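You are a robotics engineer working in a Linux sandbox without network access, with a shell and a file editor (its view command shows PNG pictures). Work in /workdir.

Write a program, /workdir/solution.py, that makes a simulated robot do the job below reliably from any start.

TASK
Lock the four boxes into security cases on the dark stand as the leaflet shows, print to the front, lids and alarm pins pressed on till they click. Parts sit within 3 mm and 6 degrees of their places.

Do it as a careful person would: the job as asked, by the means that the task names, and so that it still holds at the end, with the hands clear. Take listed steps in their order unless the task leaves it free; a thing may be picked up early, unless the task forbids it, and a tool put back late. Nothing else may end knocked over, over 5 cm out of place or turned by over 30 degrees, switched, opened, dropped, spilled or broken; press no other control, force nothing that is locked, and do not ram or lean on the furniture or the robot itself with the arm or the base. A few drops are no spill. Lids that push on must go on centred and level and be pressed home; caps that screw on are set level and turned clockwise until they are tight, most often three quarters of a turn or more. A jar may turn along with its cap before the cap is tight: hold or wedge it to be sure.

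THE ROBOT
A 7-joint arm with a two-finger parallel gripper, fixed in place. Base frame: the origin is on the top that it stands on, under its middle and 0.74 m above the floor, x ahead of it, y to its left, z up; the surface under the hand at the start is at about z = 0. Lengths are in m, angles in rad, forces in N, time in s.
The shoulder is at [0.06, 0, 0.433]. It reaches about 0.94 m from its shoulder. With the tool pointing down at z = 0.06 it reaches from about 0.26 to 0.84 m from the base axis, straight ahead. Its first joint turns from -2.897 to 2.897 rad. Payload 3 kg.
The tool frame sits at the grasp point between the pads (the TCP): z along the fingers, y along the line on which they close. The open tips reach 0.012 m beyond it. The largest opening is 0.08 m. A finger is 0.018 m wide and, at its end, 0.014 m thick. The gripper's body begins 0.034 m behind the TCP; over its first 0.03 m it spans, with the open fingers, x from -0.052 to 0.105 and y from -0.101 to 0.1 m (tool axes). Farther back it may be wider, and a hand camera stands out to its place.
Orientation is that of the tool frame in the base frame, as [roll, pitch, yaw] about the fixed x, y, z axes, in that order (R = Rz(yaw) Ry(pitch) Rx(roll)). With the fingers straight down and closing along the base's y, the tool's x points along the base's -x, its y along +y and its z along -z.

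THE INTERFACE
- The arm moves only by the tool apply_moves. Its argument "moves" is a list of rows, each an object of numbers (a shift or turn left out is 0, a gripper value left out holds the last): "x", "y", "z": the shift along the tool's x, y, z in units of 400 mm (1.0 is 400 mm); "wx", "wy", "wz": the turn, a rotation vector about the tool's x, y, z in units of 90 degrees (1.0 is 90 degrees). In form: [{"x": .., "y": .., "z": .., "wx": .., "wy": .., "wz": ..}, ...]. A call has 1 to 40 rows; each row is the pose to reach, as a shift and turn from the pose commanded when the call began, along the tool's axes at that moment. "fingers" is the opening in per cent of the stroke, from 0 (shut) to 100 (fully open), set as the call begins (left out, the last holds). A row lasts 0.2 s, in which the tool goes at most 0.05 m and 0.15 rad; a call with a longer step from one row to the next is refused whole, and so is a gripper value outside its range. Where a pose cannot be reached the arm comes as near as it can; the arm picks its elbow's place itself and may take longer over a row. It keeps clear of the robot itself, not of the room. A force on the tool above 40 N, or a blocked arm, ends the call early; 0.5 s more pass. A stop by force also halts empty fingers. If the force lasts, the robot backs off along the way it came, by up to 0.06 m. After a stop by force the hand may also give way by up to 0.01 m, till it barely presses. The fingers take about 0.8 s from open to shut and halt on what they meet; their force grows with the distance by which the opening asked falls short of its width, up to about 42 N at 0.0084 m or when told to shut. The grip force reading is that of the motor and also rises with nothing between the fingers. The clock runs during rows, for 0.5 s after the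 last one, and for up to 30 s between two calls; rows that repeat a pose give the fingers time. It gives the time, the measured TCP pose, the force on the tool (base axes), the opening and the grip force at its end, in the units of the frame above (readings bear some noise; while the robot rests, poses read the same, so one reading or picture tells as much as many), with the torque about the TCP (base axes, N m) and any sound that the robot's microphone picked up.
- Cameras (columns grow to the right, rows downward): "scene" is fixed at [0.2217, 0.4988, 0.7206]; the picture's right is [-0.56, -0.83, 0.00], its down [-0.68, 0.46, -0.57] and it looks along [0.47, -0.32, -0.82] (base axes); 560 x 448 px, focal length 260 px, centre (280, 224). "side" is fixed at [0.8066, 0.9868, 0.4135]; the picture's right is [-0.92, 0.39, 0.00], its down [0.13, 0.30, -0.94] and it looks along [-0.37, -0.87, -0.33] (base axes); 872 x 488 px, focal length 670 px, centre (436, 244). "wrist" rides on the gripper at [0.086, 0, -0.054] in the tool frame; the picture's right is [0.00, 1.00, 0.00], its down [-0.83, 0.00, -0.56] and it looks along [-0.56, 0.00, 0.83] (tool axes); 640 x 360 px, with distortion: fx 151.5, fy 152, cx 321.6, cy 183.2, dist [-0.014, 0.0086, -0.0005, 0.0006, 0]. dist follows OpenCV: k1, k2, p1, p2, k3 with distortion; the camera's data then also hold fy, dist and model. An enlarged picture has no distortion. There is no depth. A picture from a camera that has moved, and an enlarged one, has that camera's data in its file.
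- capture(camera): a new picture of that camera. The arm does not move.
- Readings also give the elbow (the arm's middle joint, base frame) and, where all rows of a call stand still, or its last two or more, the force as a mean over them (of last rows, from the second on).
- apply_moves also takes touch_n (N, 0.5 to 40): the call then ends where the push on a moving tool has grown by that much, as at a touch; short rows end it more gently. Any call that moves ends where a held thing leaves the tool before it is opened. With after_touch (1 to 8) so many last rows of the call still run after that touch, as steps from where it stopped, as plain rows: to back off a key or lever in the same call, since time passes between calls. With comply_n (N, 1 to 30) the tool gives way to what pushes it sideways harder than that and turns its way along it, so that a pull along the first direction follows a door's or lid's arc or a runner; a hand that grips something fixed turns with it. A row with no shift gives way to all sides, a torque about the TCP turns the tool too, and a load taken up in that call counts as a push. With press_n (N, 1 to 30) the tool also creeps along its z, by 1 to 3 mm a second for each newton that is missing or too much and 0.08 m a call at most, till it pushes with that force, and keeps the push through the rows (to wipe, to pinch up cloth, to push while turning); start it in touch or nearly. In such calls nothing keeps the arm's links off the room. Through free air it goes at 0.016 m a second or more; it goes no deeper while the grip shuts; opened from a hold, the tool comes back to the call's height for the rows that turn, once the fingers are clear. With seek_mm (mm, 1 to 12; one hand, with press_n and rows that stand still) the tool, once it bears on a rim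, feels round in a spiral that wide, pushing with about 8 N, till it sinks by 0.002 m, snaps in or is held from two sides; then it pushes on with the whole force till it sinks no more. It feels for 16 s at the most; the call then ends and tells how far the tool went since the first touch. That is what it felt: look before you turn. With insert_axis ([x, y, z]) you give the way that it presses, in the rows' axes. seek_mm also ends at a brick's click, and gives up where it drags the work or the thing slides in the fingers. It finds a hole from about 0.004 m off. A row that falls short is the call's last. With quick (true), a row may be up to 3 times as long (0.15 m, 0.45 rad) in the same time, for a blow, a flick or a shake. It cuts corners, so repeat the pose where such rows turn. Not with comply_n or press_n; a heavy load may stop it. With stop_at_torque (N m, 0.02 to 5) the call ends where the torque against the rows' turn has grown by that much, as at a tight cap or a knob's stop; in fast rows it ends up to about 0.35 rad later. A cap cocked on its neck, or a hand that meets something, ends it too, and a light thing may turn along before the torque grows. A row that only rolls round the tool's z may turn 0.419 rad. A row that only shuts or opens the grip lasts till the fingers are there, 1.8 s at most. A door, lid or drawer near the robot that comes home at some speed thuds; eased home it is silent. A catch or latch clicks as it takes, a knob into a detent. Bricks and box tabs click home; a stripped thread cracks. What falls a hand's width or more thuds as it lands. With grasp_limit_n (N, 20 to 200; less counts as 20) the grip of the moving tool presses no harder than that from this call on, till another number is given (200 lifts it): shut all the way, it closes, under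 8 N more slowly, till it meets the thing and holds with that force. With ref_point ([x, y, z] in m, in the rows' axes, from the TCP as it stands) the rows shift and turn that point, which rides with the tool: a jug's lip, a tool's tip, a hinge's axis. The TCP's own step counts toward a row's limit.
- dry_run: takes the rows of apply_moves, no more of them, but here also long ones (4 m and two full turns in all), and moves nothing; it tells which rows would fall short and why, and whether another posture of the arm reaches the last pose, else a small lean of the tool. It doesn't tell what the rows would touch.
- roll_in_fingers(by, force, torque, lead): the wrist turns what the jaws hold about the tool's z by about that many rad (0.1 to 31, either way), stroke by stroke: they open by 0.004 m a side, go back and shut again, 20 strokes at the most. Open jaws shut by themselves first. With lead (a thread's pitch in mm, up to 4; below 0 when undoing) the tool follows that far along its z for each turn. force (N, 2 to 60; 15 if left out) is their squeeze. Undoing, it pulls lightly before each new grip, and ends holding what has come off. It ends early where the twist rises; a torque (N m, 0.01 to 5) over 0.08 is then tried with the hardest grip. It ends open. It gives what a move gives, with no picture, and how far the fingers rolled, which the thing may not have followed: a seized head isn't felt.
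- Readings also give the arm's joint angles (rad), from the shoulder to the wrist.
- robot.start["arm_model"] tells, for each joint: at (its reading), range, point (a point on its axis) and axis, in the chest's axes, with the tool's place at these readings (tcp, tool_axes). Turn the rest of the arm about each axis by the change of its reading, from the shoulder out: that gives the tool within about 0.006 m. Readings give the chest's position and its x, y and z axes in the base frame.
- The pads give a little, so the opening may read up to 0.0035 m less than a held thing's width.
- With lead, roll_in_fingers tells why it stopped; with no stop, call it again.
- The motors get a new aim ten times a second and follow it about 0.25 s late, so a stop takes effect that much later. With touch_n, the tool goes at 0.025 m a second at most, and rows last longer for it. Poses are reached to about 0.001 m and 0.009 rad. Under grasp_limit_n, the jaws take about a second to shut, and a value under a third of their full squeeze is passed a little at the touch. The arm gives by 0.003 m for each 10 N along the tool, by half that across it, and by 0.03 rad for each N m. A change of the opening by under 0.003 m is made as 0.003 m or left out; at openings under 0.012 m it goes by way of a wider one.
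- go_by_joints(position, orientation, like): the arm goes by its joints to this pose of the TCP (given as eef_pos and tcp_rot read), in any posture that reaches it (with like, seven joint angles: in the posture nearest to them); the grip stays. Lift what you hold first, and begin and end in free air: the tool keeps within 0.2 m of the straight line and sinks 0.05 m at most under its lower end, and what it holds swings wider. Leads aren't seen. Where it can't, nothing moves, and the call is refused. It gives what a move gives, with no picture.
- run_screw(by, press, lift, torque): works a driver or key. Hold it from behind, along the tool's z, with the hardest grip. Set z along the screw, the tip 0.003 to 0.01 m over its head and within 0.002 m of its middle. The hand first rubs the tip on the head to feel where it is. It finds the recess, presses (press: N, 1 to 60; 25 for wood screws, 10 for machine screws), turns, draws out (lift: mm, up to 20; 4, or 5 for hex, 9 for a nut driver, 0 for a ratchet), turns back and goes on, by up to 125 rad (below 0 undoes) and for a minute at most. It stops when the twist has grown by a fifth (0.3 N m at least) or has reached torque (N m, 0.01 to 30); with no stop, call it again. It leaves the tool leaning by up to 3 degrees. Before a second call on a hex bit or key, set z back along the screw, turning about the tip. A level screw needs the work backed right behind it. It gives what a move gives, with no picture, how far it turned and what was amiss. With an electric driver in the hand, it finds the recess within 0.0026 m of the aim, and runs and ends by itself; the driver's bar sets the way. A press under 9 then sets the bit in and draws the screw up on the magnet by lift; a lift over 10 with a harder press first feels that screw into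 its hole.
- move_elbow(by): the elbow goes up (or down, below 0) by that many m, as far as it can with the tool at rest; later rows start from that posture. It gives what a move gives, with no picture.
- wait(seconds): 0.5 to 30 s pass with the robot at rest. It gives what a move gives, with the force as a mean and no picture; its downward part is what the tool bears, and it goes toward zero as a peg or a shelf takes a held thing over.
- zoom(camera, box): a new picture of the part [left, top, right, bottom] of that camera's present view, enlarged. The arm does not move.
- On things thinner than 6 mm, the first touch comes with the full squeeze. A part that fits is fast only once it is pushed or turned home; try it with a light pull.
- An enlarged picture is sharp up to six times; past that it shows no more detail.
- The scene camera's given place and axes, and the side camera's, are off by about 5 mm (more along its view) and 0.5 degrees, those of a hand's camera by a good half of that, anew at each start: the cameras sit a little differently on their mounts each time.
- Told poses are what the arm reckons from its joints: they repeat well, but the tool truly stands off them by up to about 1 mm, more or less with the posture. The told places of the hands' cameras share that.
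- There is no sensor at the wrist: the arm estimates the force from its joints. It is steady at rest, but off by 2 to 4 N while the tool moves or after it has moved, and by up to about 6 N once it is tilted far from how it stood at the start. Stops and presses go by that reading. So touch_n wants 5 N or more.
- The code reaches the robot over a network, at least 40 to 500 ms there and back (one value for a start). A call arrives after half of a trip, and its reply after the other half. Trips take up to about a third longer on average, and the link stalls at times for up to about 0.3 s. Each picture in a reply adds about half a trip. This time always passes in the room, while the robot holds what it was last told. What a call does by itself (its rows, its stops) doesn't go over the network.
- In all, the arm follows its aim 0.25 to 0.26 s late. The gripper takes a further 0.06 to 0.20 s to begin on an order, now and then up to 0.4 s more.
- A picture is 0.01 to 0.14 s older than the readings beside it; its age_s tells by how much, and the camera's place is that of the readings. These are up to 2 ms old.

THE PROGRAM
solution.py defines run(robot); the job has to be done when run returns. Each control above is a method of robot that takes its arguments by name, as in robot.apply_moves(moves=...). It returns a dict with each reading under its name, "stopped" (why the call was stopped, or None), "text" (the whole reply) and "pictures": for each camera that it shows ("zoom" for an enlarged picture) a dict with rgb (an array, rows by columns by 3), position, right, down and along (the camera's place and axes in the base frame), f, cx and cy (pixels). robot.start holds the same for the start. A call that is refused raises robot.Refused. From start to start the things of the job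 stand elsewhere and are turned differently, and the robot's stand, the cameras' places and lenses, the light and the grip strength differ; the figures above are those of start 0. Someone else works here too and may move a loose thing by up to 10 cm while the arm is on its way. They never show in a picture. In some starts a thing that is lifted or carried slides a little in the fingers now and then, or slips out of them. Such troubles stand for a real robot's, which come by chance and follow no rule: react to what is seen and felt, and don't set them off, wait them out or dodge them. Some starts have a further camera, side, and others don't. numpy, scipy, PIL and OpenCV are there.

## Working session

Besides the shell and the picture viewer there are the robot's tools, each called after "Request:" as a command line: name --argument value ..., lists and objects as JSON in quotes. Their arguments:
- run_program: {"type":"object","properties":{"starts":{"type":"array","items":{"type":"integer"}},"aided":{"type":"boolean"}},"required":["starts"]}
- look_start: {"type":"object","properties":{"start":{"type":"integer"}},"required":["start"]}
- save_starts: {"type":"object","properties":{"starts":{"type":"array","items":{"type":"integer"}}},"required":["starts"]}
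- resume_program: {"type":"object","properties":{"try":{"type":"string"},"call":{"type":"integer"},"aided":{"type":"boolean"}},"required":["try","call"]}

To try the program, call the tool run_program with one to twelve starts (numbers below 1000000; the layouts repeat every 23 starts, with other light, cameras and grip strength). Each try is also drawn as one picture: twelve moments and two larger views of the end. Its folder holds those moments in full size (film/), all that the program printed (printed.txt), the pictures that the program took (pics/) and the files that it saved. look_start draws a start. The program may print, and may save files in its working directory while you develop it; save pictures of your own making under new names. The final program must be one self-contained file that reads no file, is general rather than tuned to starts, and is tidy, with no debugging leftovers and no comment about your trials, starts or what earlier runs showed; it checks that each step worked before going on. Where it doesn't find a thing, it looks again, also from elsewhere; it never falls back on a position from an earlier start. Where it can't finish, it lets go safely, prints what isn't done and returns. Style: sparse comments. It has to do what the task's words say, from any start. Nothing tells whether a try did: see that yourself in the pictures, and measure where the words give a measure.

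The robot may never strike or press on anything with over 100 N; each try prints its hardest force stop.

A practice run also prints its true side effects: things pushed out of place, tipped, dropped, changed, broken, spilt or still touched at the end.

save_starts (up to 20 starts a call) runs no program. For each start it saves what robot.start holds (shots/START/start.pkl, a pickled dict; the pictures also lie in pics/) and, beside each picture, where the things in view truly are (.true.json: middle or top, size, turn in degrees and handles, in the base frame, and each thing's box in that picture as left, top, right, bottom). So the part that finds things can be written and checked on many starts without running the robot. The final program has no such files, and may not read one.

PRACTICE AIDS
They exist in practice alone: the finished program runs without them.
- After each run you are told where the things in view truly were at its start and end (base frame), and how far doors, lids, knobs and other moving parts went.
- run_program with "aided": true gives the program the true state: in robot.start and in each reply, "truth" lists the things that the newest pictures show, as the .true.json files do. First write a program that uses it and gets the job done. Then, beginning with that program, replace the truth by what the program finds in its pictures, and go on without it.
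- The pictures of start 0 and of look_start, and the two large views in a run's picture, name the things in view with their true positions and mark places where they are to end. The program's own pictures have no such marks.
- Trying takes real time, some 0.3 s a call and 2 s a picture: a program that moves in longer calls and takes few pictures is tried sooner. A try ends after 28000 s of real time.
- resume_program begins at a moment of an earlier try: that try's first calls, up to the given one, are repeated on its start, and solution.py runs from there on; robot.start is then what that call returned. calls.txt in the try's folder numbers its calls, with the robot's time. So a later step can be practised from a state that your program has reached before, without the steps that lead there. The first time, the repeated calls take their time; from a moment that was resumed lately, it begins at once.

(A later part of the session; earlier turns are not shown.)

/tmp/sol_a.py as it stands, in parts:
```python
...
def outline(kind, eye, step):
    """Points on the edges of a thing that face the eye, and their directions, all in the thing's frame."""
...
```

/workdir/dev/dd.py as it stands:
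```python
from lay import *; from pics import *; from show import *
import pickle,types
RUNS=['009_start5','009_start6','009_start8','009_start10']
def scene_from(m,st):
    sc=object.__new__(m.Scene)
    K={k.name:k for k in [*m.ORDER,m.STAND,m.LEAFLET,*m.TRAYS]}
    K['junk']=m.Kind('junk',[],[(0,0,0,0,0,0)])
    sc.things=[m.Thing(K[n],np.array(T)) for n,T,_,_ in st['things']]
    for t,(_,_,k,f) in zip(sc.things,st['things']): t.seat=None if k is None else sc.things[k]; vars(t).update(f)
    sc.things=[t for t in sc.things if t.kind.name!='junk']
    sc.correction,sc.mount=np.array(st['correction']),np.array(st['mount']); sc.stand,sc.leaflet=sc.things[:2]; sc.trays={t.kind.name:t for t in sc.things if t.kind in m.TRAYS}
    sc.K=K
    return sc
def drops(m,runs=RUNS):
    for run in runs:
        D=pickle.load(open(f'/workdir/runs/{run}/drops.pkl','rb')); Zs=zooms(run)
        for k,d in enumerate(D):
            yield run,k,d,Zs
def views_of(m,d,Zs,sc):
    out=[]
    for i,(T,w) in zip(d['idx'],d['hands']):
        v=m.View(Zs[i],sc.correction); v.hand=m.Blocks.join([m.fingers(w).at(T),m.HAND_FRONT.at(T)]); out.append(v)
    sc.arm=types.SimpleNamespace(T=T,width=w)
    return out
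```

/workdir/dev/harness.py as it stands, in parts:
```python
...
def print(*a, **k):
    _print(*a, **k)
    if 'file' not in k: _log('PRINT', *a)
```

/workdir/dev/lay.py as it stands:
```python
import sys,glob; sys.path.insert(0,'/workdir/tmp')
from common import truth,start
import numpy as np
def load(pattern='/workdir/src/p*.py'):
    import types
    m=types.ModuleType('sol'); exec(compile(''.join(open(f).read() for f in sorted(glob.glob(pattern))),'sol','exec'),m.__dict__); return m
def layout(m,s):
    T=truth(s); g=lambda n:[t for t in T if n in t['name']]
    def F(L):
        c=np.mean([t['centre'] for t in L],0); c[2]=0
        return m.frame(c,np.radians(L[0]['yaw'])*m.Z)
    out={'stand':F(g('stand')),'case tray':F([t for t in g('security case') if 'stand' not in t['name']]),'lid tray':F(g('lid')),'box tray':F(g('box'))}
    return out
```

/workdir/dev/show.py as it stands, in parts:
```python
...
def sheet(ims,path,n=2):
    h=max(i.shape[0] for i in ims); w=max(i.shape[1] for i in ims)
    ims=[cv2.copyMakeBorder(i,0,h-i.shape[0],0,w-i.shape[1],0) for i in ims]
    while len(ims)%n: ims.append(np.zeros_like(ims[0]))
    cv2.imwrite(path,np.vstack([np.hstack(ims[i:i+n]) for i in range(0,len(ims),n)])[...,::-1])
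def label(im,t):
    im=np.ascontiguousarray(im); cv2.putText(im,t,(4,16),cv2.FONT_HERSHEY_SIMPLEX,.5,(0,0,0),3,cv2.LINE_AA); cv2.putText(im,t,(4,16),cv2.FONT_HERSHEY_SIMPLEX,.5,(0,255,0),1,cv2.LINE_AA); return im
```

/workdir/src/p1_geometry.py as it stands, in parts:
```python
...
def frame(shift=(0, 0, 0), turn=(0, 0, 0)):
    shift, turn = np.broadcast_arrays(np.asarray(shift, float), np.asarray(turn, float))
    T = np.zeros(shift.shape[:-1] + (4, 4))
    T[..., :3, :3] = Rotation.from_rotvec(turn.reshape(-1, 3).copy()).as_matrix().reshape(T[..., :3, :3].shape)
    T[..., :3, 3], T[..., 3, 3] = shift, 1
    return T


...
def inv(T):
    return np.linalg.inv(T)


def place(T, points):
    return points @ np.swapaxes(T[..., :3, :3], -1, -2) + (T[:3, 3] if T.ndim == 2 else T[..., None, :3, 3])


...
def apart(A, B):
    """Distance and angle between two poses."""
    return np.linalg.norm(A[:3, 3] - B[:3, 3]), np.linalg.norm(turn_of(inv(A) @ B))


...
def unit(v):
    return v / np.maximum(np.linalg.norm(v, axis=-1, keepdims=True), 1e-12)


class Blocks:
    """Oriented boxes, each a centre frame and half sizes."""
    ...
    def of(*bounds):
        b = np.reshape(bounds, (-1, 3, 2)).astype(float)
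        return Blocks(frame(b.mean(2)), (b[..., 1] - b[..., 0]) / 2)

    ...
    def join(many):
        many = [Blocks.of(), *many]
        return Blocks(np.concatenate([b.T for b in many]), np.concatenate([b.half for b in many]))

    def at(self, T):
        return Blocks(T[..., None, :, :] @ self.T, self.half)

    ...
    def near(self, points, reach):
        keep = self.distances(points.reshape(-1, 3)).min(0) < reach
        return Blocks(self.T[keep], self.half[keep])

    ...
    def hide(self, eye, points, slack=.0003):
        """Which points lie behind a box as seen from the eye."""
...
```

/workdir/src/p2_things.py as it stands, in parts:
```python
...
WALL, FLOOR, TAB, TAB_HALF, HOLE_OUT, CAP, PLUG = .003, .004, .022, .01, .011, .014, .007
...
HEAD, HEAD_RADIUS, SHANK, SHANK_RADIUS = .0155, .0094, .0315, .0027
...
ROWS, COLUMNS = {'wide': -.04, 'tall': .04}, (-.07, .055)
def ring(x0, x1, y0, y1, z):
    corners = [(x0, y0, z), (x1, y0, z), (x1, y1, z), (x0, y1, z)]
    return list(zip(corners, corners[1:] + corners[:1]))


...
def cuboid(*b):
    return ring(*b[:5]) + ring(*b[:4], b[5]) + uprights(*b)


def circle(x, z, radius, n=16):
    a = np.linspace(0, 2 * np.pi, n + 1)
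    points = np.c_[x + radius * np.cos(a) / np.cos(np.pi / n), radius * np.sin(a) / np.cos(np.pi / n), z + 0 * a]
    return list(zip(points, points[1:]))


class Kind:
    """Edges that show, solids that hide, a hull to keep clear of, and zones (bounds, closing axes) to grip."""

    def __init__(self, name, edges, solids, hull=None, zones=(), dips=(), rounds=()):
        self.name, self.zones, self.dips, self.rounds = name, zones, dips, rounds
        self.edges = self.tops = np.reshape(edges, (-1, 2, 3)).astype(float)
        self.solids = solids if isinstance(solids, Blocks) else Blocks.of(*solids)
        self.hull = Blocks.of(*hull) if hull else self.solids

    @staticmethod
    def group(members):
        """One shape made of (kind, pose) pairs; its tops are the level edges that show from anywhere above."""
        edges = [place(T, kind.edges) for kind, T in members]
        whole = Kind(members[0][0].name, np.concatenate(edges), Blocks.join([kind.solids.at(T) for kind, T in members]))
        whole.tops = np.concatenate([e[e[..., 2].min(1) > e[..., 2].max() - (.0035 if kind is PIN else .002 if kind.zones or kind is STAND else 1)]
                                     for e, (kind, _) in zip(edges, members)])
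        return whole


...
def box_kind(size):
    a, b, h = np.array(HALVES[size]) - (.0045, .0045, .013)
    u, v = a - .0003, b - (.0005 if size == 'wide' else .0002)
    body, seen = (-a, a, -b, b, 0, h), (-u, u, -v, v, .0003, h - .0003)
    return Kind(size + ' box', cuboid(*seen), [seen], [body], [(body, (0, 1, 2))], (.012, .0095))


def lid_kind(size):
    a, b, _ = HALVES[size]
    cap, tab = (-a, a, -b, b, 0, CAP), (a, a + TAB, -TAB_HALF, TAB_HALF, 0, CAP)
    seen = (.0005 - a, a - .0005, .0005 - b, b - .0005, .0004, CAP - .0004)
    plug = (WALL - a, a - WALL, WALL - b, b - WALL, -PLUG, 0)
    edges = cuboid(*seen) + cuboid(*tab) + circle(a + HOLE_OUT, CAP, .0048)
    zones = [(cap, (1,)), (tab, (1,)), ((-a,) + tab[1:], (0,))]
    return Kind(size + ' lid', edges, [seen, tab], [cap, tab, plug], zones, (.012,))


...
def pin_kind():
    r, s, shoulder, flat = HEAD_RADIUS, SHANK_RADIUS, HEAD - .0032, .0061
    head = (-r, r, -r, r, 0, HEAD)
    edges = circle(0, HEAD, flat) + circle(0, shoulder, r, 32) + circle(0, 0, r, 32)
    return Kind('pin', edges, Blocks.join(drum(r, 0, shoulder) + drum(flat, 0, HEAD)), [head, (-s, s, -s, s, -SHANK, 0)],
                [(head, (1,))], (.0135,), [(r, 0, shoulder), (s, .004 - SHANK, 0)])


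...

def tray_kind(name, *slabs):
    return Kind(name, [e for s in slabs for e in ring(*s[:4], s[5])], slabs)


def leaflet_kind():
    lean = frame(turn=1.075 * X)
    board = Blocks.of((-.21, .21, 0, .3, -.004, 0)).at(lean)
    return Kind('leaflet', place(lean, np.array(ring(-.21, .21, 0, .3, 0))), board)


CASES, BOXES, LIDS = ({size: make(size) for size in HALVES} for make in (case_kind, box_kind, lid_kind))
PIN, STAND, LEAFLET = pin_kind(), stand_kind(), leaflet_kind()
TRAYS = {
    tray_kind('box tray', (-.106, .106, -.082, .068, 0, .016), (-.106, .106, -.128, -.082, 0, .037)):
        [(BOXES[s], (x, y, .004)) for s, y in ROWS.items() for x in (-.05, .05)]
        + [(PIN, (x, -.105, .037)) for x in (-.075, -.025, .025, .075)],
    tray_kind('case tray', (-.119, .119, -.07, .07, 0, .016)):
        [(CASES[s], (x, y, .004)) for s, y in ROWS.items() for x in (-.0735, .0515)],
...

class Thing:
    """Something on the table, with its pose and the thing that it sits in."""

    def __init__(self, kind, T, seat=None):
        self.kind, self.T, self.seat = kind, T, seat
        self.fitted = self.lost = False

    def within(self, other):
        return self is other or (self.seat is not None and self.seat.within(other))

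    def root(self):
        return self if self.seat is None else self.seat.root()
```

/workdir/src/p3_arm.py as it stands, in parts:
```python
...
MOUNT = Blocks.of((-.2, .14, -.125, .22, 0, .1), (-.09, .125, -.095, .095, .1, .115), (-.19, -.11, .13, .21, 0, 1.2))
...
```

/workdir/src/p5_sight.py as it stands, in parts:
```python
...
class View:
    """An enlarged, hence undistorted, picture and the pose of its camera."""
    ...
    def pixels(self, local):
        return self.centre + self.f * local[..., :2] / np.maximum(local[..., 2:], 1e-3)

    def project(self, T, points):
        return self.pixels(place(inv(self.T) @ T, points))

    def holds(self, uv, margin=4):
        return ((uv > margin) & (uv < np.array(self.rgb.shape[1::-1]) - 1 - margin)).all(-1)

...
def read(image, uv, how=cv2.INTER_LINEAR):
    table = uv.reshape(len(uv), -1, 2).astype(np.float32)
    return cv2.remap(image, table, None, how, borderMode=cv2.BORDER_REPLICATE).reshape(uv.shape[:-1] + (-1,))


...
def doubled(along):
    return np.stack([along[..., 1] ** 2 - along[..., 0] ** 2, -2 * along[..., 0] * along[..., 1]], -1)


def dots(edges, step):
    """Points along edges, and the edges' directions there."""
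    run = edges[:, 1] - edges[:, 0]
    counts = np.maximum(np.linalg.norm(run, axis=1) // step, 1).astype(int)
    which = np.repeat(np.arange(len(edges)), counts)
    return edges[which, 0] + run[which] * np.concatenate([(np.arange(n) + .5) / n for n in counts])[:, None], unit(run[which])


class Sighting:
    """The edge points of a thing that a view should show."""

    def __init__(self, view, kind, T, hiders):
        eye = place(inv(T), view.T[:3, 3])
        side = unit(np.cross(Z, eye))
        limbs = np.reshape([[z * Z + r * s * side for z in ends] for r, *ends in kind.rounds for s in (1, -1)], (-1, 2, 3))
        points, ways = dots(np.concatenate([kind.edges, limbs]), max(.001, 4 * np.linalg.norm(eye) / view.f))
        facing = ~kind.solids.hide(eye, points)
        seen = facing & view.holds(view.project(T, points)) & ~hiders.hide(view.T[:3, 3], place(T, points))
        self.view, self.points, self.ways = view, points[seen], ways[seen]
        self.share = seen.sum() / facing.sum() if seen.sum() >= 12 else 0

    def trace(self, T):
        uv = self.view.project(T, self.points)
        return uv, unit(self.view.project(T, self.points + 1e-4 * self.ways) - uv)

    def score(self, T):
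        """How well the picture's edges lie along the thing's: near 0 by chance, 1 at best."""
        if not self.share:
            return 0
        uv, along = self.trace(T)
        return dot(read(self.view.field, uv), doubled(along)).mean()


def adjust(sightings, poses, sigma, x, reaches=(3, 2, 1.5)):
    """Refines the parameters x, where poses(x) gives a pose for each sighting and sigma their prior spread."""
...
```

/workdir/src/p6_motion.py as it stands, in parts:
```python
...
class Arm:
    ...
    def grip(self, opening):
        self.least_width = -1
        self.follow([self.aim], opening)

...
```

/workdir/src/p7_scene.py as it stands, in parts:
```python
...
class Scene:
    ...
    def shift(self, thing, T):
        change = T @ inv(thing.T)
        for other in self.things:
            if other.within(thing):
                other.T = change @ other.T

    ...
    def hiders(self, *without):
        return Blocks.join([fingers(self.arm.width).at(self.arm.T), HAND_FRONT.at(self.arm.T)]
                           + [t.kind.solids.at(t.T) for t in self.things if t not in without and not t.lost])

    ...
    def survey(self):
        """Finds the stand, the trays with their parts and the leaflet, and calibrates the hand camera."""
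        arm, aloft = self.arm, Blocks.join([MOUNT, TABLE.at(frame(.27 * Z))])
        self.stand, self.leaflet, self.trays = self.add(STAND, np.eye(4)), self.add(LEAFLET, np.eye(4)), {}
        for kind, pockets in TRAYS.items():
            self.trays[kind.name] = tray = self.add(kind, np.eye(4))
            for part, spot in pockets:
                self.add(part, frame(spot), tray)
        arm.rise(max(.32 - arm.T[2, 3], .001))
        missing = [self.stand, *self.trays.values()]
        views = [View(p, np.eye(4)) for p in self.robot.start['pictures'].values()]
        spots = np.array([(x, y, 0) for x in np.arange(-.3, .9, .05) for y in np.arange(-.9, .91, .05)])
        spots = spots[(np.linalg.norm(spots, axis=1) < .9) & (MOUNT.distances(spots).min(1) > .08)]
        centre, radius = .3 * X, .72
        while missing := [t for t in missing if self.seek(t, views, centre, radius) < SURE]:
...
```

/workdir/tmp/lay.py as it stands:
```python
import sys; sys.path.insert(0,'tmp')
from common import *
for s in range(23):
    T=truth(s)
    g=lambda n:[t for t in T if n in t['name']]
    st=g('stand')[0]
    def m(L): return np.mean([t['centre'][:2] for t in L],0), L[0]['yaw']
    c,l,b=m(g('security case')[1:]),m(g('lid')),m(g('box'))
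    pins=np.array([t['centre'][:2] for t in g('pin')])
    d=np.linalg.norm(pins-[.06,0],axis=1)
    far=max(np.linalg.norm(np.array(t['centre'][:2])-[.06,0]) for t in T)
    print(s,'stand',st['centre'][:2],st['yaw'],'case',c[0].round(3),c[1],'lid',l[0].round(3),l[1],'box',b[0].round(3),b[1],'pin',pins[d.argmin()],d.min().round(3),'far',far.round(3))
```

```bash
cd /workdir/dev; cat > pics.py <<'E'
import json,glob,pickle,os,numpy as np,cv2
def rundir(run): return f'/workdir/runs/{run}' if os.path.isdir(f'/workdir/runs/{run}') else sorted(glob.glob(f'/workdir/runs/{run}*'))[0]
def zooms(run):
    out=[None]
    for f in sorted(glob.glob(f'{rundir(run)}/pics/*_zoom.json'),key=lambda f:int(f.split('/')[-1].split('_')[0])):
        p=json.load(open(f)); p={k:(np.array(v) if isinstance(v,list) else v) for k,v in p.items()}; p['rgb']=cv2.imread(f[:-4]+'png')[...,::-1].copy(); p['file']=f; p['index']=len(out); out.append(p)
    return out
def recs(run): return pickle.load(open(f'{rundir(run)}/rec.pkl','rb'))
E
cat > bx.py <<'E'
from dd import *
m=load(); out=[]; best={}
for run in ['008_start1','008_start7','008_start9','008_start2','009_start5','009_start8','009_start10','007_start1','007_start0']:
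    Zs=zooms(run); R=recs(run)
    for r in R:
        if 'box' not in r['kind'] or 'tray' in r['kind'] or r['score']<.6 or r['index'] is None: continue
        kind=m.BOXES[r['kind'].split()[0]]; a,b,h=kind.hull.half[0]*(1,1,2)
        v=m.View(Zs[r['index']],r['correction'])
        for sgn in (-1,1):
            eye=m.place(m.inv(r['R']),v.T[:3,3])-(0,sgn*b,h/2)
            q=sgn*m.unit(eye)[1]*v.f/np.linalg.norm(eye)
            u,w=np.meshgrid(np.arange(-a,a,.0004),np.arange(h,0,-.0004)); P=np.stack([-sgn*u,sgn*(b+.0002)+0*u,w],-1)
            best.setdefault((kind.name,sgn),[]).append((q,run,m.read(v.rgb,v.project(r['R'],P.reshape(-1,3)).reshape(P.shape[:2]+(2,)))))
for k in sorted(best):
    for q,run,im in sorted(best[k],key=lambda b:-b[0])[:4]: out.append(label((255*(im/255)**.7).astype(np.uint8),f'{run[9:]} {k[1]} {q:.0f}'))
sheet(out,'/workdir/tmp/a.png',8)
E
python3 bx.py
cat > pk.py <<'E'
from dd import *
m=load(); acc={}
for run,k,d,Zs in drops(m):
    sc=scene_from(m,d['state']); vs=views_of(m,d,Zs,sc)
    for tray in sc.trays.values():
        top=tray.kind.edges[0,0,2]; hid=[t.kind.solids.at(t.T) for t in sc.things if not t.lost and not t.within(tray)]
        G=sc.group(tray); S=[m.Sighting(v,G,tray.T,m.Blocks.join([v.hand]+hid)) for v in vs]; S=[s for s in S if s.share]
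        if not S or max(s.share for s in S)<.6: continue
        x=m.adjust(S,lambda x:[tray.T@m.frame(x[:3],x[3:])]*len(S),np.array([.004,.004,.001,.002,.002,.02]),np.zeros(6),(5,3,2,1.5)); sc.shift(tray,tray.T@m.frame(x[:3],x[3:]))
        for part,spot in m.TRAYS[tray.kind]:
            if part is m.PIN: continue
            P=tray.T@m.frame(spot)
            if any(not t.lost and t.kind is part and m.apart(t.T,P)[0]<.02 for t in sc.things): continue
            a,b=part.hull.half[0,:2]
            for v in vs:
                for side in range(4):
                    e=m.ring(spot[0]-a,spot[0]+a,spot[1]-b,spot[1]+b,top)[side]; out=np.array([(0,-1,0),(1,0,0),(0,1,0),(-1,0,0)])[side]
                    pts,ways=m.dots(np.array([e]),.002); pts=pts[2:-2]
                    H=m.Blocks.join([v.hand]+[t.kind.solids.at(t.T) for t in sc.things if not t.lost and t is not tray])
                    if H.hide(v.T[:3,3],m.place(tray.T,pts)).any() or not v.holds(v.project(tray.T,pts),15).all(): continue
                    dl=np.arange(.008,-.0061,-.00025); prof=m.read(v.image,v.project(tray.T,(pts[:,None]+dl[:,None]*out).reshape(-1,3)).reshape(len(pts),-1,2)).mean(0)
                    g=np.linalg.norm(prof[2:]-prof[:-2],axis=1); pk=[i for i in range(1,len(g)-1) if g[i]>=g[i-1] and g[i]>g[i+1] and g[i]>.3*g.max()]
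                    if pk: acc.setdefault((part.name,side),[]).append(dl[pk[0]+1]*1e3)
for k in sorted(acc): print(k,len(acc[k]),np.quantile(acc[k],[.25,.5,.75]).round(1))
E
python3 pk.py
```

```text
('tall box', 0) 13 [2.  2.2 2.7]
('tall box', 1) 13 [2.  2.7 6.7]
('tall box', 2) 13 [3.2 3.7 7. ]
('tall box', 3) 14 [3.1 3.6 5.3]
('tall case', 0) 16 [0.7 2.4 2.8]
('tall case', 1) 16 [2.  2.7 3.5]
('tall case', 2) 17 [1.7 2.7 4.7]
('tall case', 3) 17 [0.7 2.  2.2]
('tall lid', 0) 6 [-1.7 -1.3 -0.8]
('tall lid', 1) 4 [-2.5 -2.4 -2.2]
('tall lid', 2) 3 [1.5 5.  6.1]
('tall lid', 3) 5 [-1.3 -1.  -0.8]
('wide box', 0) 16 [1.2 2.  2.6]
('wide box', 1) 15 [0.1 1.  2.1]
('wide box', 2) 13 [2.2 3.  3.5]
('wide box', 3) 15 [2.2 3.5 3.7]
('wide case', 0) 6 [2.3 2.5 3.6]
('wide case', 1) 6 [1.7 2.  2.4]
('wide case', 2) 6 [0.4 1.7 2. ]
('wide case', 3) 6 [2.3 2.5 2.9]
('wide lid', 0) 10 [-1.7 -1.3 -0.6]
('wide lid', 1) 11 [-3.  -1.8 -1. ]
('wide lid', 2) 10 [-2.3 -2.1 -1.8]
('wide lid', 3) 10 [-0.4  1.9  4.5]
```

View /workdir/tmp/a.png

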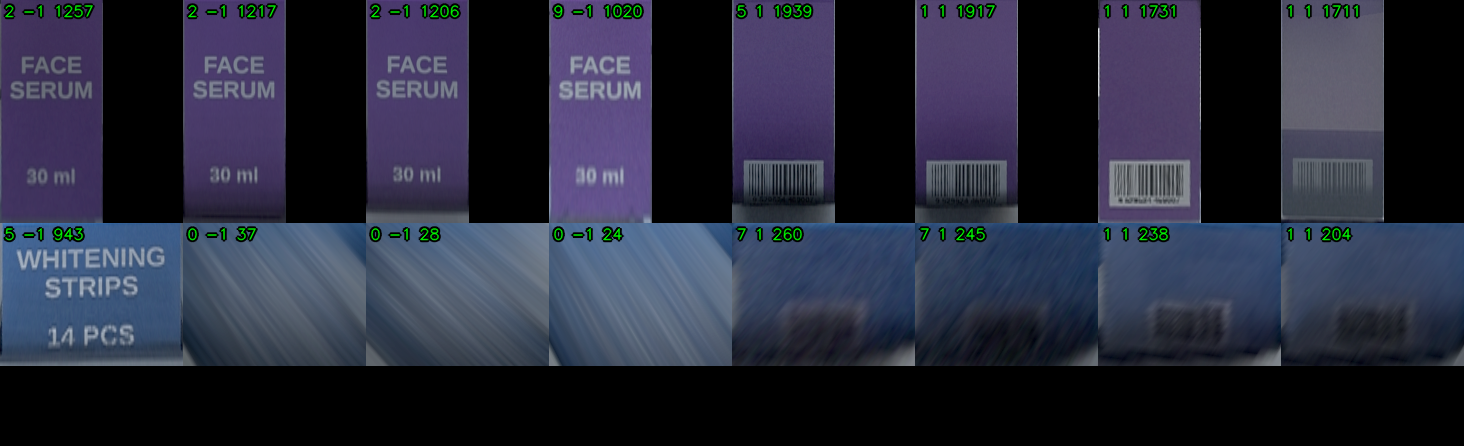

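```bash
cd /workdir; git init -q 2>/dev/null; printf 'runs\nshots\ntmp\n__pycache__\n' > .gitignore; git add -A >/dev/null 2>&1; git commit -qm "before hunt" 2>&1 | tail -1
cd src; mv p8_job.py p9_job.py; mv p7_scene.py p8_scene.py; mv p6_motion.py p7_motion.py
python3 - <<'E'
import re
p='p2_things.py'; s=open(p).read()
s=s.replace('''    """Edges that show, solids that hide, a hull to keep clear of, and zones (bounds, closing axes) to grip."""

    def __init__(self, name, edges, solids, hull=None, zones=(), dips=(), rounds=()):
        self.name, self.zones, self.dips, self.rounds = name, zones, dips, rounds
''','''    """Edges that show, solids that hide, a hull to keep clear of, and zones (bounds, closing axes) to grip.

    Rounds are cylinders whose outlines show, hue is in degrees, and the print is pale patches on front and back.
    """

    def __init__(self, name, edges, solids, hull=None, zones=(), dips=(), rounds=(), hue=None, print_=()):
        self.name, self.zones, self.dips, self.rounds, self.hue, self.print = name, zones, dips, rounds, hue, print_
''')
s=s.replace('''    return Kind(size + ' box', cuboid(*seen), [seen], [body], [(body, (0, 1, 2))], (.012, .0095))
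''','''    hue, *lines = {'tall': (268, (.012, .06, .0665), (.0165, .0495, .0565), (.01, .0165, .0215)),
                   'wide': (212, (.0295, .0395, .047), (.0185, .0275, .0355), (.017, .0085, .016))}[size]
    patches = Blocks.of(*[(-w, w, -b - .002, .002 - b, z0, z1) for w, z0, z1 in lines], (-.016, .016, b - .002, b + .002, .007, .025))
    return Kind(size + ' box', cuboid(*seen), [seen], [body], [(body, (0, 1, 2))], (.012, .0095), hue=hue, print_=patches)
''')
s=s.replace('''    edges = cuboid(*seen) + cuboid(*tab) + circle(a + HOLE_OUT, CAP, .0048)
''','''    edges = cuboid(*seen) + cuboid(*tab) + cuboid(*plug) + circle(a + HOLE_OUT, CAP, .0048) + circle(a + HOLE_OUT, 0, .003)
''').replace("edges, [seen, tab], [cap, tab, plug], zones","edges, [seen, tab, plug], [cap, tab, plug], zones")
s=s.replace("[(r, 0, shoulder), (s, .004 - SHANK, 0)])","[(r, 0, shoulder), (s, .004 - SHANK, 0)], hue=0)")
a=s.index('def tray_kind'); b=s.index('def leaflet_kind')
s=s[:a]+'''def tray_kind(name, slabs, pockets):
    edges = [e for s in slabs for e in ring(*s[:4], s[5])]
    for part, (x, y, _) in pockets:
        a, b = part.hull.half[0, :2] + (-.0015 if part in LIDS.values() else .0025)
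        edges += ring(x - a, x + a, y - b, y + b, slabs[0][5]) * (part is not PIN)
    tray = Kind(name, edges, slabs)
    tray.tops, tray.pockets = tray.edges[:4 * len(slabs)], pockets
    return tray


'''+s[b:]
a=s.index('TRAYS = {'); b=s.index('class Thing')
s=s[:a]+'''TRAYS = [
    tray_kind('box tray', [(-.106, .106, -.082, .068, 0, .016), (-.106, .106, -.128, -.082, 0, .037)],
              [(BOXES[s], (x, y, .004)) for s, y in ROWS.items() for x in (-.05, .05)]
              + [(PIN, (x, -.105, .037)) for x in (-.075, -.025, .025, .075)]),
    tray_kind('case tray', [(-.119, .119, -.07, .07, 0, .016)],
              [(CASES[s], (x, y, .004)) for s, y in ROWS.items() for x in (-.0735, .0515)]),
    tray_kind('lid tray', [(-.12, .12, -.065, .065, 0, .012)],
              [(LIDS[s], (x, y, .012)) for s, y in ROWS.items() for x in (-.0735, .0515)]),
]


'''+s[b:]
s=s.replace('''        edges = [place(T, kind.edges) for kind, T in members]
        whole = Kind(members[0][0].name, np.concatenate(edges), Blocks.join([kind.solids.at(T) for kind, T in members]))
        whole.tops = np.concatenate([e[e[..., 2].min(1) > e[..., 2].max() - (.0035 if kind is PIN else .002 if kind.zones or kind is STAND else 1)]
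                                     for e, (kind, _) in zip(edges, members)])
''','''        whole = Kind(members[0][0].name, np.concatenate([place(T, kind.edges) for kind, T in members]),
                     Blocks.join([kind.solids.at(T) for kind, T in members]))
        whole.tops = np.concatenate([place(T, kind.tops) for kind, T in members])
''').replace('''"""One shape made of (kind, pose) pairs; its tops are the level edges that show from anywhere above."""''','''"""One shape made of (kind, pose) pairs."""''')
s=s.replace('''        self.edges = self.tops = np.reshape(edges, (-1, 2, 3)).astype(float)
''','''        self.edges = np.reshape(edges, (-1, 2, 3)).astype(float)
        self.tops = self.edges[self.edges[..., 2].min(1) > self.edges[..., 2].max(initial=0) - (.0035 if rounds else .002)]
''')
s=s.replace('''    return Kind('leaflet', place(lean, np.array(ring(-.21, .21, 0, .3, 0))), board)
''','''    leaflet = Kind('leaflet', place(lean, np.array(ring(-.21, .21, 0, .3, 0))), board)
    leaflet.tops = leaflet.edges
    return leaflet
''')
open(p,'w').write(s)
p='p8_scene.py'; s=open(p).read()
s=s.replace('''        for kind, pockets in TRAYS.items():''','''        for kind in TRAYS:''').replace("for part, spot in pockets:","for part, spot in kind.pockets:")
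open(p,'w').write(s)
p='p5_sight.py'; s=open(p).read()
s=s.replace('''class Sighting:
    """The edge points of a thing that a view should show."""

    def __init__(self, view, kind, T, hiders):
        eye = place(inv(T), view.T[:3, 3])
        side = unit(np.cross(Z, eye))
        limbs = np.reshape([[z * Z + r * s * side for z in ends] for r, *ends in kind.rounds for s in (1, -1)], (-1, 2, 3))
        points, ways = dots(np.concatenate([kind.edges, limbs]), max(.001, 4 * np.linalg.norm(eye) / view.f))
''','''def outline(kind, eye):
    side = unit(np.cross(Z, eye))
    limbs = [[z * Z + r * s * side for z in ends] for r, *ends in kind.rounds for s in (1, -1)]
    return np.concatenate([kind.edges, np.reshape(limbs, (-1, 2, 3))])


class Sighting:
    """The edge points of a thing that a view should show."""

    def __init__(self, view, kind, T, hiders):
        eye = place(inv(T), view.T[:3, 3])
        self.step = max(.001, 4 * np.linalg.norm(eye) / view.f)
        points, ways = dots(outline(kind, eye), self.step)
''')
open(p,'w').write(s)
E
cat > p6_hunt.py <<'E'


# ---------------------------------------------------------------- finding a part that lies anyhow

CELL, BINS = .004, 12
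FLIPS = np.array([np.diag(d) for d in ((1, 1, 1, 1), (-1, -1, 1, 1), (1, -1, -1, 1), (-1, 1, -1, 1))])


def directions(n):
    """Unit vectors in all directions, n to an eighth of a turn."""
    ticks = np.array(list(itertools.product(range(-n, n + 1), repeat=3)))
    return unit(np.tan(ticks[np.abs(ticks).max(1) == n] * np.pi / 4 / n))


def upright(up):
    """The least turn that makes this direction point up."""
    return frame(turn=np.arccos(np.clip(up[2], -1, 1)) * unit(np.cross(up + 1e-9 * X, Z)))


def silhouette(view, blocks):
    mask = np.zeros(view.rgb.shape[:2], np.uint8)
    for corners in place(inv(view.T), blocks.corners()).reshape(-1, 8, 3):
        if corners[:, 2].min() > .005:
            cv2.fillConvexPoly(mask, cv2.convexHull(view.pixels(corners).astype(np.int32)), 1)
    return mask


class Clues:
    """What a view shows of a kind of part, leaving out what the known things account for."""

    def __init__(self, view, kind, known, hand):
        self.view, self.hiders = view, Blocks.join([hand, MOUNT] + [t.kind.solids.at(t.T) for t in known])
        lines = np.zeros(view.rgb.shape[:2], np.uint8)
        for thing in known:
            s = Sighting(view, thing.kind, thing.T, self.hiders)
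            for u, along in zip(*s.trace(thing.T)):
                cv2.line(lines, np.rint(u - 3 * along).astype(int), np.rint(u + 3 * along).astype(int), 1, 3)
        self.fresh = 1 - lines.astype(np.float32)
        hue, self.vivid, _ = cv2.split(cv2.cvtColor(cv2.GaussianBlur(view.rgb.astype(np.float32), (0, 0), .8), cv2.COLOR_RGB2HSV))
        if kind.hue is not None:
            twins = silhouette(view, Blocks.join([t.kind.solids.at(t.T) for t in known if t.kind is kind]))
            self.tint = (np.abs((hue - kind.hue + 180) % 360 - 180) < 24) * ((self.vivid - .3) / .2).clip(0, 1) * (1 - .6 * twins)

    def volume(self, cells, ways, tinted):
        """For each way that an edge may run, and last for the colour: how well each cell is borne out."""
        view, eye = self.view, self.view.T[:3, 3]
        local = place(inv(view.T), cells).astype(np.float32)
        uv = view.pixels(local)
        seen = view.holds(uv) & (local[..., 2] > .03)
        seen &= ~self.hiders.near(np.linspace(eye, cells.mean((0, 1, 2)), 8), .25).hide(
            eye, cells[::2, ::2, ::2].reshape(-1, 3), .003).reshape(cells[::2, ::2, ::2].shape[:3]).repeat(2, 0).repeat(2, 1).repeat(2, 2)
        u, v = np.moveaxis(np.where(seen[..., None], uv + .5, 0).astype(int), -1, 0)
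        size = 2 * int(.7 * CELL * view.f / np.median(local[..., 2]) + .5) + 1
        disc, angles = cv2.getStructuringElement(cv2.MORPH_ELLIPSE, (size, size)), np.arange(BINS) * np.pi / BINS
        maps = [cv2.dilate((view.field @ d).clip(0) ** 4 * (.35 + .65 * self.fresh), disc)
                for d in doubled(np.c_[np.cos(angles), np.sin(angles)]).astype(np.float32)]
        found, slope = np.dstack(maps)[v, u], local[..., :2] / local[..., 2:]
        layers = []
        for way in (ways @ view.T[:3, :3]).astype(np.float32):
            angle = np.arctan2(way[1] - slope[..., 1] * way[2], way[0] - slope[..., 0] * way[2])
            layers.append(np.take_along_axis(found, np.rint(angle * BINS / np.pi).astype(int)[..., None] % BINS, -1)[..., 0])
        return np.where(seen, layers + [self.tint[v, u] if tinted else 0 * u], np.float32(.25)).astype(np.float32)


def rough_poses(clues, kind, centre, radius, ceiling):
    """Poses of a part, its foot under the ceiling and its middle within the radius, that the views bear out best."""
    corners, ways = kind.hull.corners(), directions(2)[:49]
    middle = (corners.min(0) + corners.max(0)) / 2
    rim = int(np.linalg.norm(corners - middle, axis=1).max() / CELL) + 2
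    n, levels = 2 * (int(radius / CELL) + rim), int(ceiling / CELL) + 1
    k = np.meshgrid(np.arange(levels + 2 * rim + levels % 2), np.arange(n) - n // 2, np.arange(n) - n // 2, indexing='ij')
    cells = np.stack(k[::-1], -1) * CELL + centre * (1, 1, 0)
    volume = sum(c.volume(cells, ways, kind.hue is not None) for c in clues) / len(clues)
    volume = ((volume - .4) * 100).astype(np.int16).reshape(len(ways) + 1, -1)
    inner = np.minimum(*(np.minimum(a, -a) for a in k[1:]))[:levels].ravel() > rim - n // 2
    first, last = np.flatnonzero(inner)[[0, -1]]
    barred, found = np.where(inner, 0, -9999).astype(np.int16)[first:last], []
    body = place(kind.hull.T[0], kind.hull.half[0] * .5 * directions(1)[np.abs(directions(1)).min(1) > .5] * 3 ** .5).repeat(2, 0)
    ups = directions(4)
    for up in ups[(ups[:, :2].min(1) >= 0) & (ups[:, 1] * (kind is PIN) == 0) | (kind.hue is None)]:
        eye = middle + .3 * up + 1e-6 * X
        points, along = (np.concatenate(a) for a in zip(*[dots(e[None], .002) for e in outline(kind, eye)]))
        keep = np.flatnonzero(~kind.solids.hide(eye, points) & (np.abs(along @ up) < .9))
        keep = keep[np.unique(np.c_[points[keep] // .007, np.abs(along[keep]).argmax(1)], axis=0, return_index=True)[1]]
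        points, along = np.concatenate([points[keep], body[:99 * (kind.hue is not None)]]), along[keep]
        for yaw in np.arange(36) * np.pi / 18:
            T = frame(turn=yaw * Z) @ upright(up)
            T[:3, 3] = np.r_[-place(T, middle)[:2], -place(T, corners)[:, 2].min()]
            offsets = np.rint(place(T, points) / CELL).astype(int) @ (1, n, n * n)
            layers = np.r_[np.abs(along @ T[:3, :3].T @ ways.T).argmax(1), [-1] * (len(points) - len(along))].astype(int)
            total = barred.copy()
            for layer, offset in zip(layers, offsets):
                total += volume[layer, first + offset:last + offset]
            found.append((total.max() / len(points) ** .5, frame(cells.reshape(-1, 3)[first + total.argmax()]) @ T))
    return [T for _, T in sorted(found, key=lambda f: -f[0])]
E
cat > ../dev/h1.py <<'E'
from dd import *
import time
m=load(); np.set_printoptions(suppress=True,linewidth=200)
NAMES={'tall case':'tall security case','wide case':'wide security case','tall box':'face serum box','wide box':'whitening strips box','tall lid':'short case lid','wide lid':'long case lid','pin':'alarm pin'}
def mid(kind):
    c=kind.hull.corners(); return (c.min(0)+c.max(0))/2
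def true_of(d,sc,kind,prev):
    known=[m.place(t.T,mid(kind)) for t in sc.things if t.kind is kind and not t.lost]+prev
    c=[t for t in d['truth'] if t['name']==NAMES[kind.name] and all(np.linalg.norm(np.array(t['centre'])-k)>.012 for k in known)]
    return min(c,key=lambda t:np.linalg.norm(np.array(t['centre'])[:2]-d['T'][:2,3]),default=None)
if __name__=='__main__':
  for run,k,d,Zs in drops(m,sys.argv[1:]):
    sc=scene_from(m,d['state']); vs=views_of(m,d,Zs,sc); kind=sc.K[d['kind']]; known=[t for t in sc.things if not t.lost]
    tr=true_of(d,sc,kind,[]); t0=time.time()
    clues=[m.Clues(v,kind,known,v.hand) for v in vs]
    P=m.rough_poses(clues,kind,d['T'][:3,3],.14,.04)
    if tr is None: print(run,k,kind.name,'no truth'); continue
    e=np.array([(np.linalg.norm(m.place(T,mid(kind))-tr['centre'])*1e3,np.degrees(np.arccos(np.clip(T[2,2],-1,1)))) for T in P])
    t=tr['tilt']; dt=np.abs(e[:,1]-t) if not kind.print else np.minimum(np.abs(e[:,1]-t),np.abs(180-e[:,1]-t))
    good=np.flatnonzero((e[:,0]<7)&(dt<13))
    print(run,k,kind.name,'away',round(np.linalg.norm(tr['centre'][:2]-d['T'][:2,3])*1e3),'tilt',t,'z',tr['centre'][2],'rank',good[:3],'top',e[0].round(),f'{time.time()-t0:.0f}s',flush=True)
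E
cd ../dev; export OMP_NUM_THREADS=1 OPENBLAS_NUM_THREADS=1; (timeout 550 python3 h1.py 009_start5 009_start6 > /tmp/o1 2>&1 &) ; timeout 550 python3 h1.py 009_start8 009_start10 > /tmp/o2 2>&1; cat /tmp/o1 /tmp/o2
```

```text
bash: line 94: git: command not found
009_start5 0 tall box away 76 tilt 90 z 0.016 rank [0 1 8] top [ 1. 90.] 6s
009_start5 1 wide case away 56 tilt 65 z 0.042 rank [] top [23. 68.] 19s
009_start5 2 tall lid away 54 tilt 0 z 0.011 rank [1 2 6] top [  5. 180.] 12s
009_start5 3 wide box away 28 tilt 59 z 0.025 rank [0 1 2] top [ 4. 56.] 5s
009_start5 4 tall case away 157 tilt 90 z 0.02 rank [ 0  3 41] top [ 5. 90.] 15s
009_start5 5 wide lid away 14 tilt 0 z 0.027 rank [ 9 16 18] top [  4. 180.] 14s
009_start5 6 wide lid away 13 tilt 0 z 0.037 rank [ 5 10 13] top [  2. 180.] 13s
009_start5 7 tall box away 31 tilt 58 z 0.047 rank [0 1 2] top [  2. 130.] 6s
009_start5 8 tall lid away 25 tilt 148 z 0.019 rank [0 1 4] top [  2. 158.] 11s
009_start6 0 tall box away 48 tilt 90 z 0.016 rank [0 1 2] top [ 7. 90.] 5s
009_start8 0 tall case away 22 tilt 0 z 0.067 rank [ 0  6 18] top [2. 0.] 18s
009_start8 1 wide box away 15 tilt 0 z 0.029 rank [0 1 2] top [  2. 180.] 5s
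009_start8 2 wide case away 63 tilt 90 z 0.017 rank [ 0 12 52] top [ 2. 90.] 17s
009_start8 3 pin no truth
009_start8 4 wide lid away 52 tilt 90 z 0.043 rank [1 2 4] top [10. 90.] 13s
009_start8 5 tall lid away 9 tilt 0 z 0.037 rank [0 3 4] top [3. 0.] 11s
009_start8 6 tall box away 80 tilt 90 z 0.032 rank [0 1 2] top [ 6. 90.] 5s
009_start8 7 tall case away 204 tilt 90 z 0.02 rank [] top [344.  90.] 16s
009_start8 8 wide case away 103 tilt 90 z 0.017 rank [  0   1 137] top [ 4. 90.] 17s
009_start10 0 tall box away 96 tilt 90 z 0.021 rank [0 1 2] top [ 1. 90.] 5s
009_start10 1 tall case away 90 tilt 90 z 0.036 rank [ 68  86 266] top [158. 180.] 17s
009_start10 2 wide box away 36 tilt 90 z 0.013 rank [0 1 2] top [ 1. 90.] 5s
009_start10 3 pin no truth
009_start10 4 pin away 24 tilt 100 z 0.017 rank [15 20 40] top [ 26. 180.] 2s
009_start10 5 tall box away 133 tilt 90 z 0.021 rank [0 1 3] top [ 2. 90.] 6s
009_start10 6 wide box away 37 tilt 0 z 0.029 rank [0 1 2] top [  3. 180.] 5s
```

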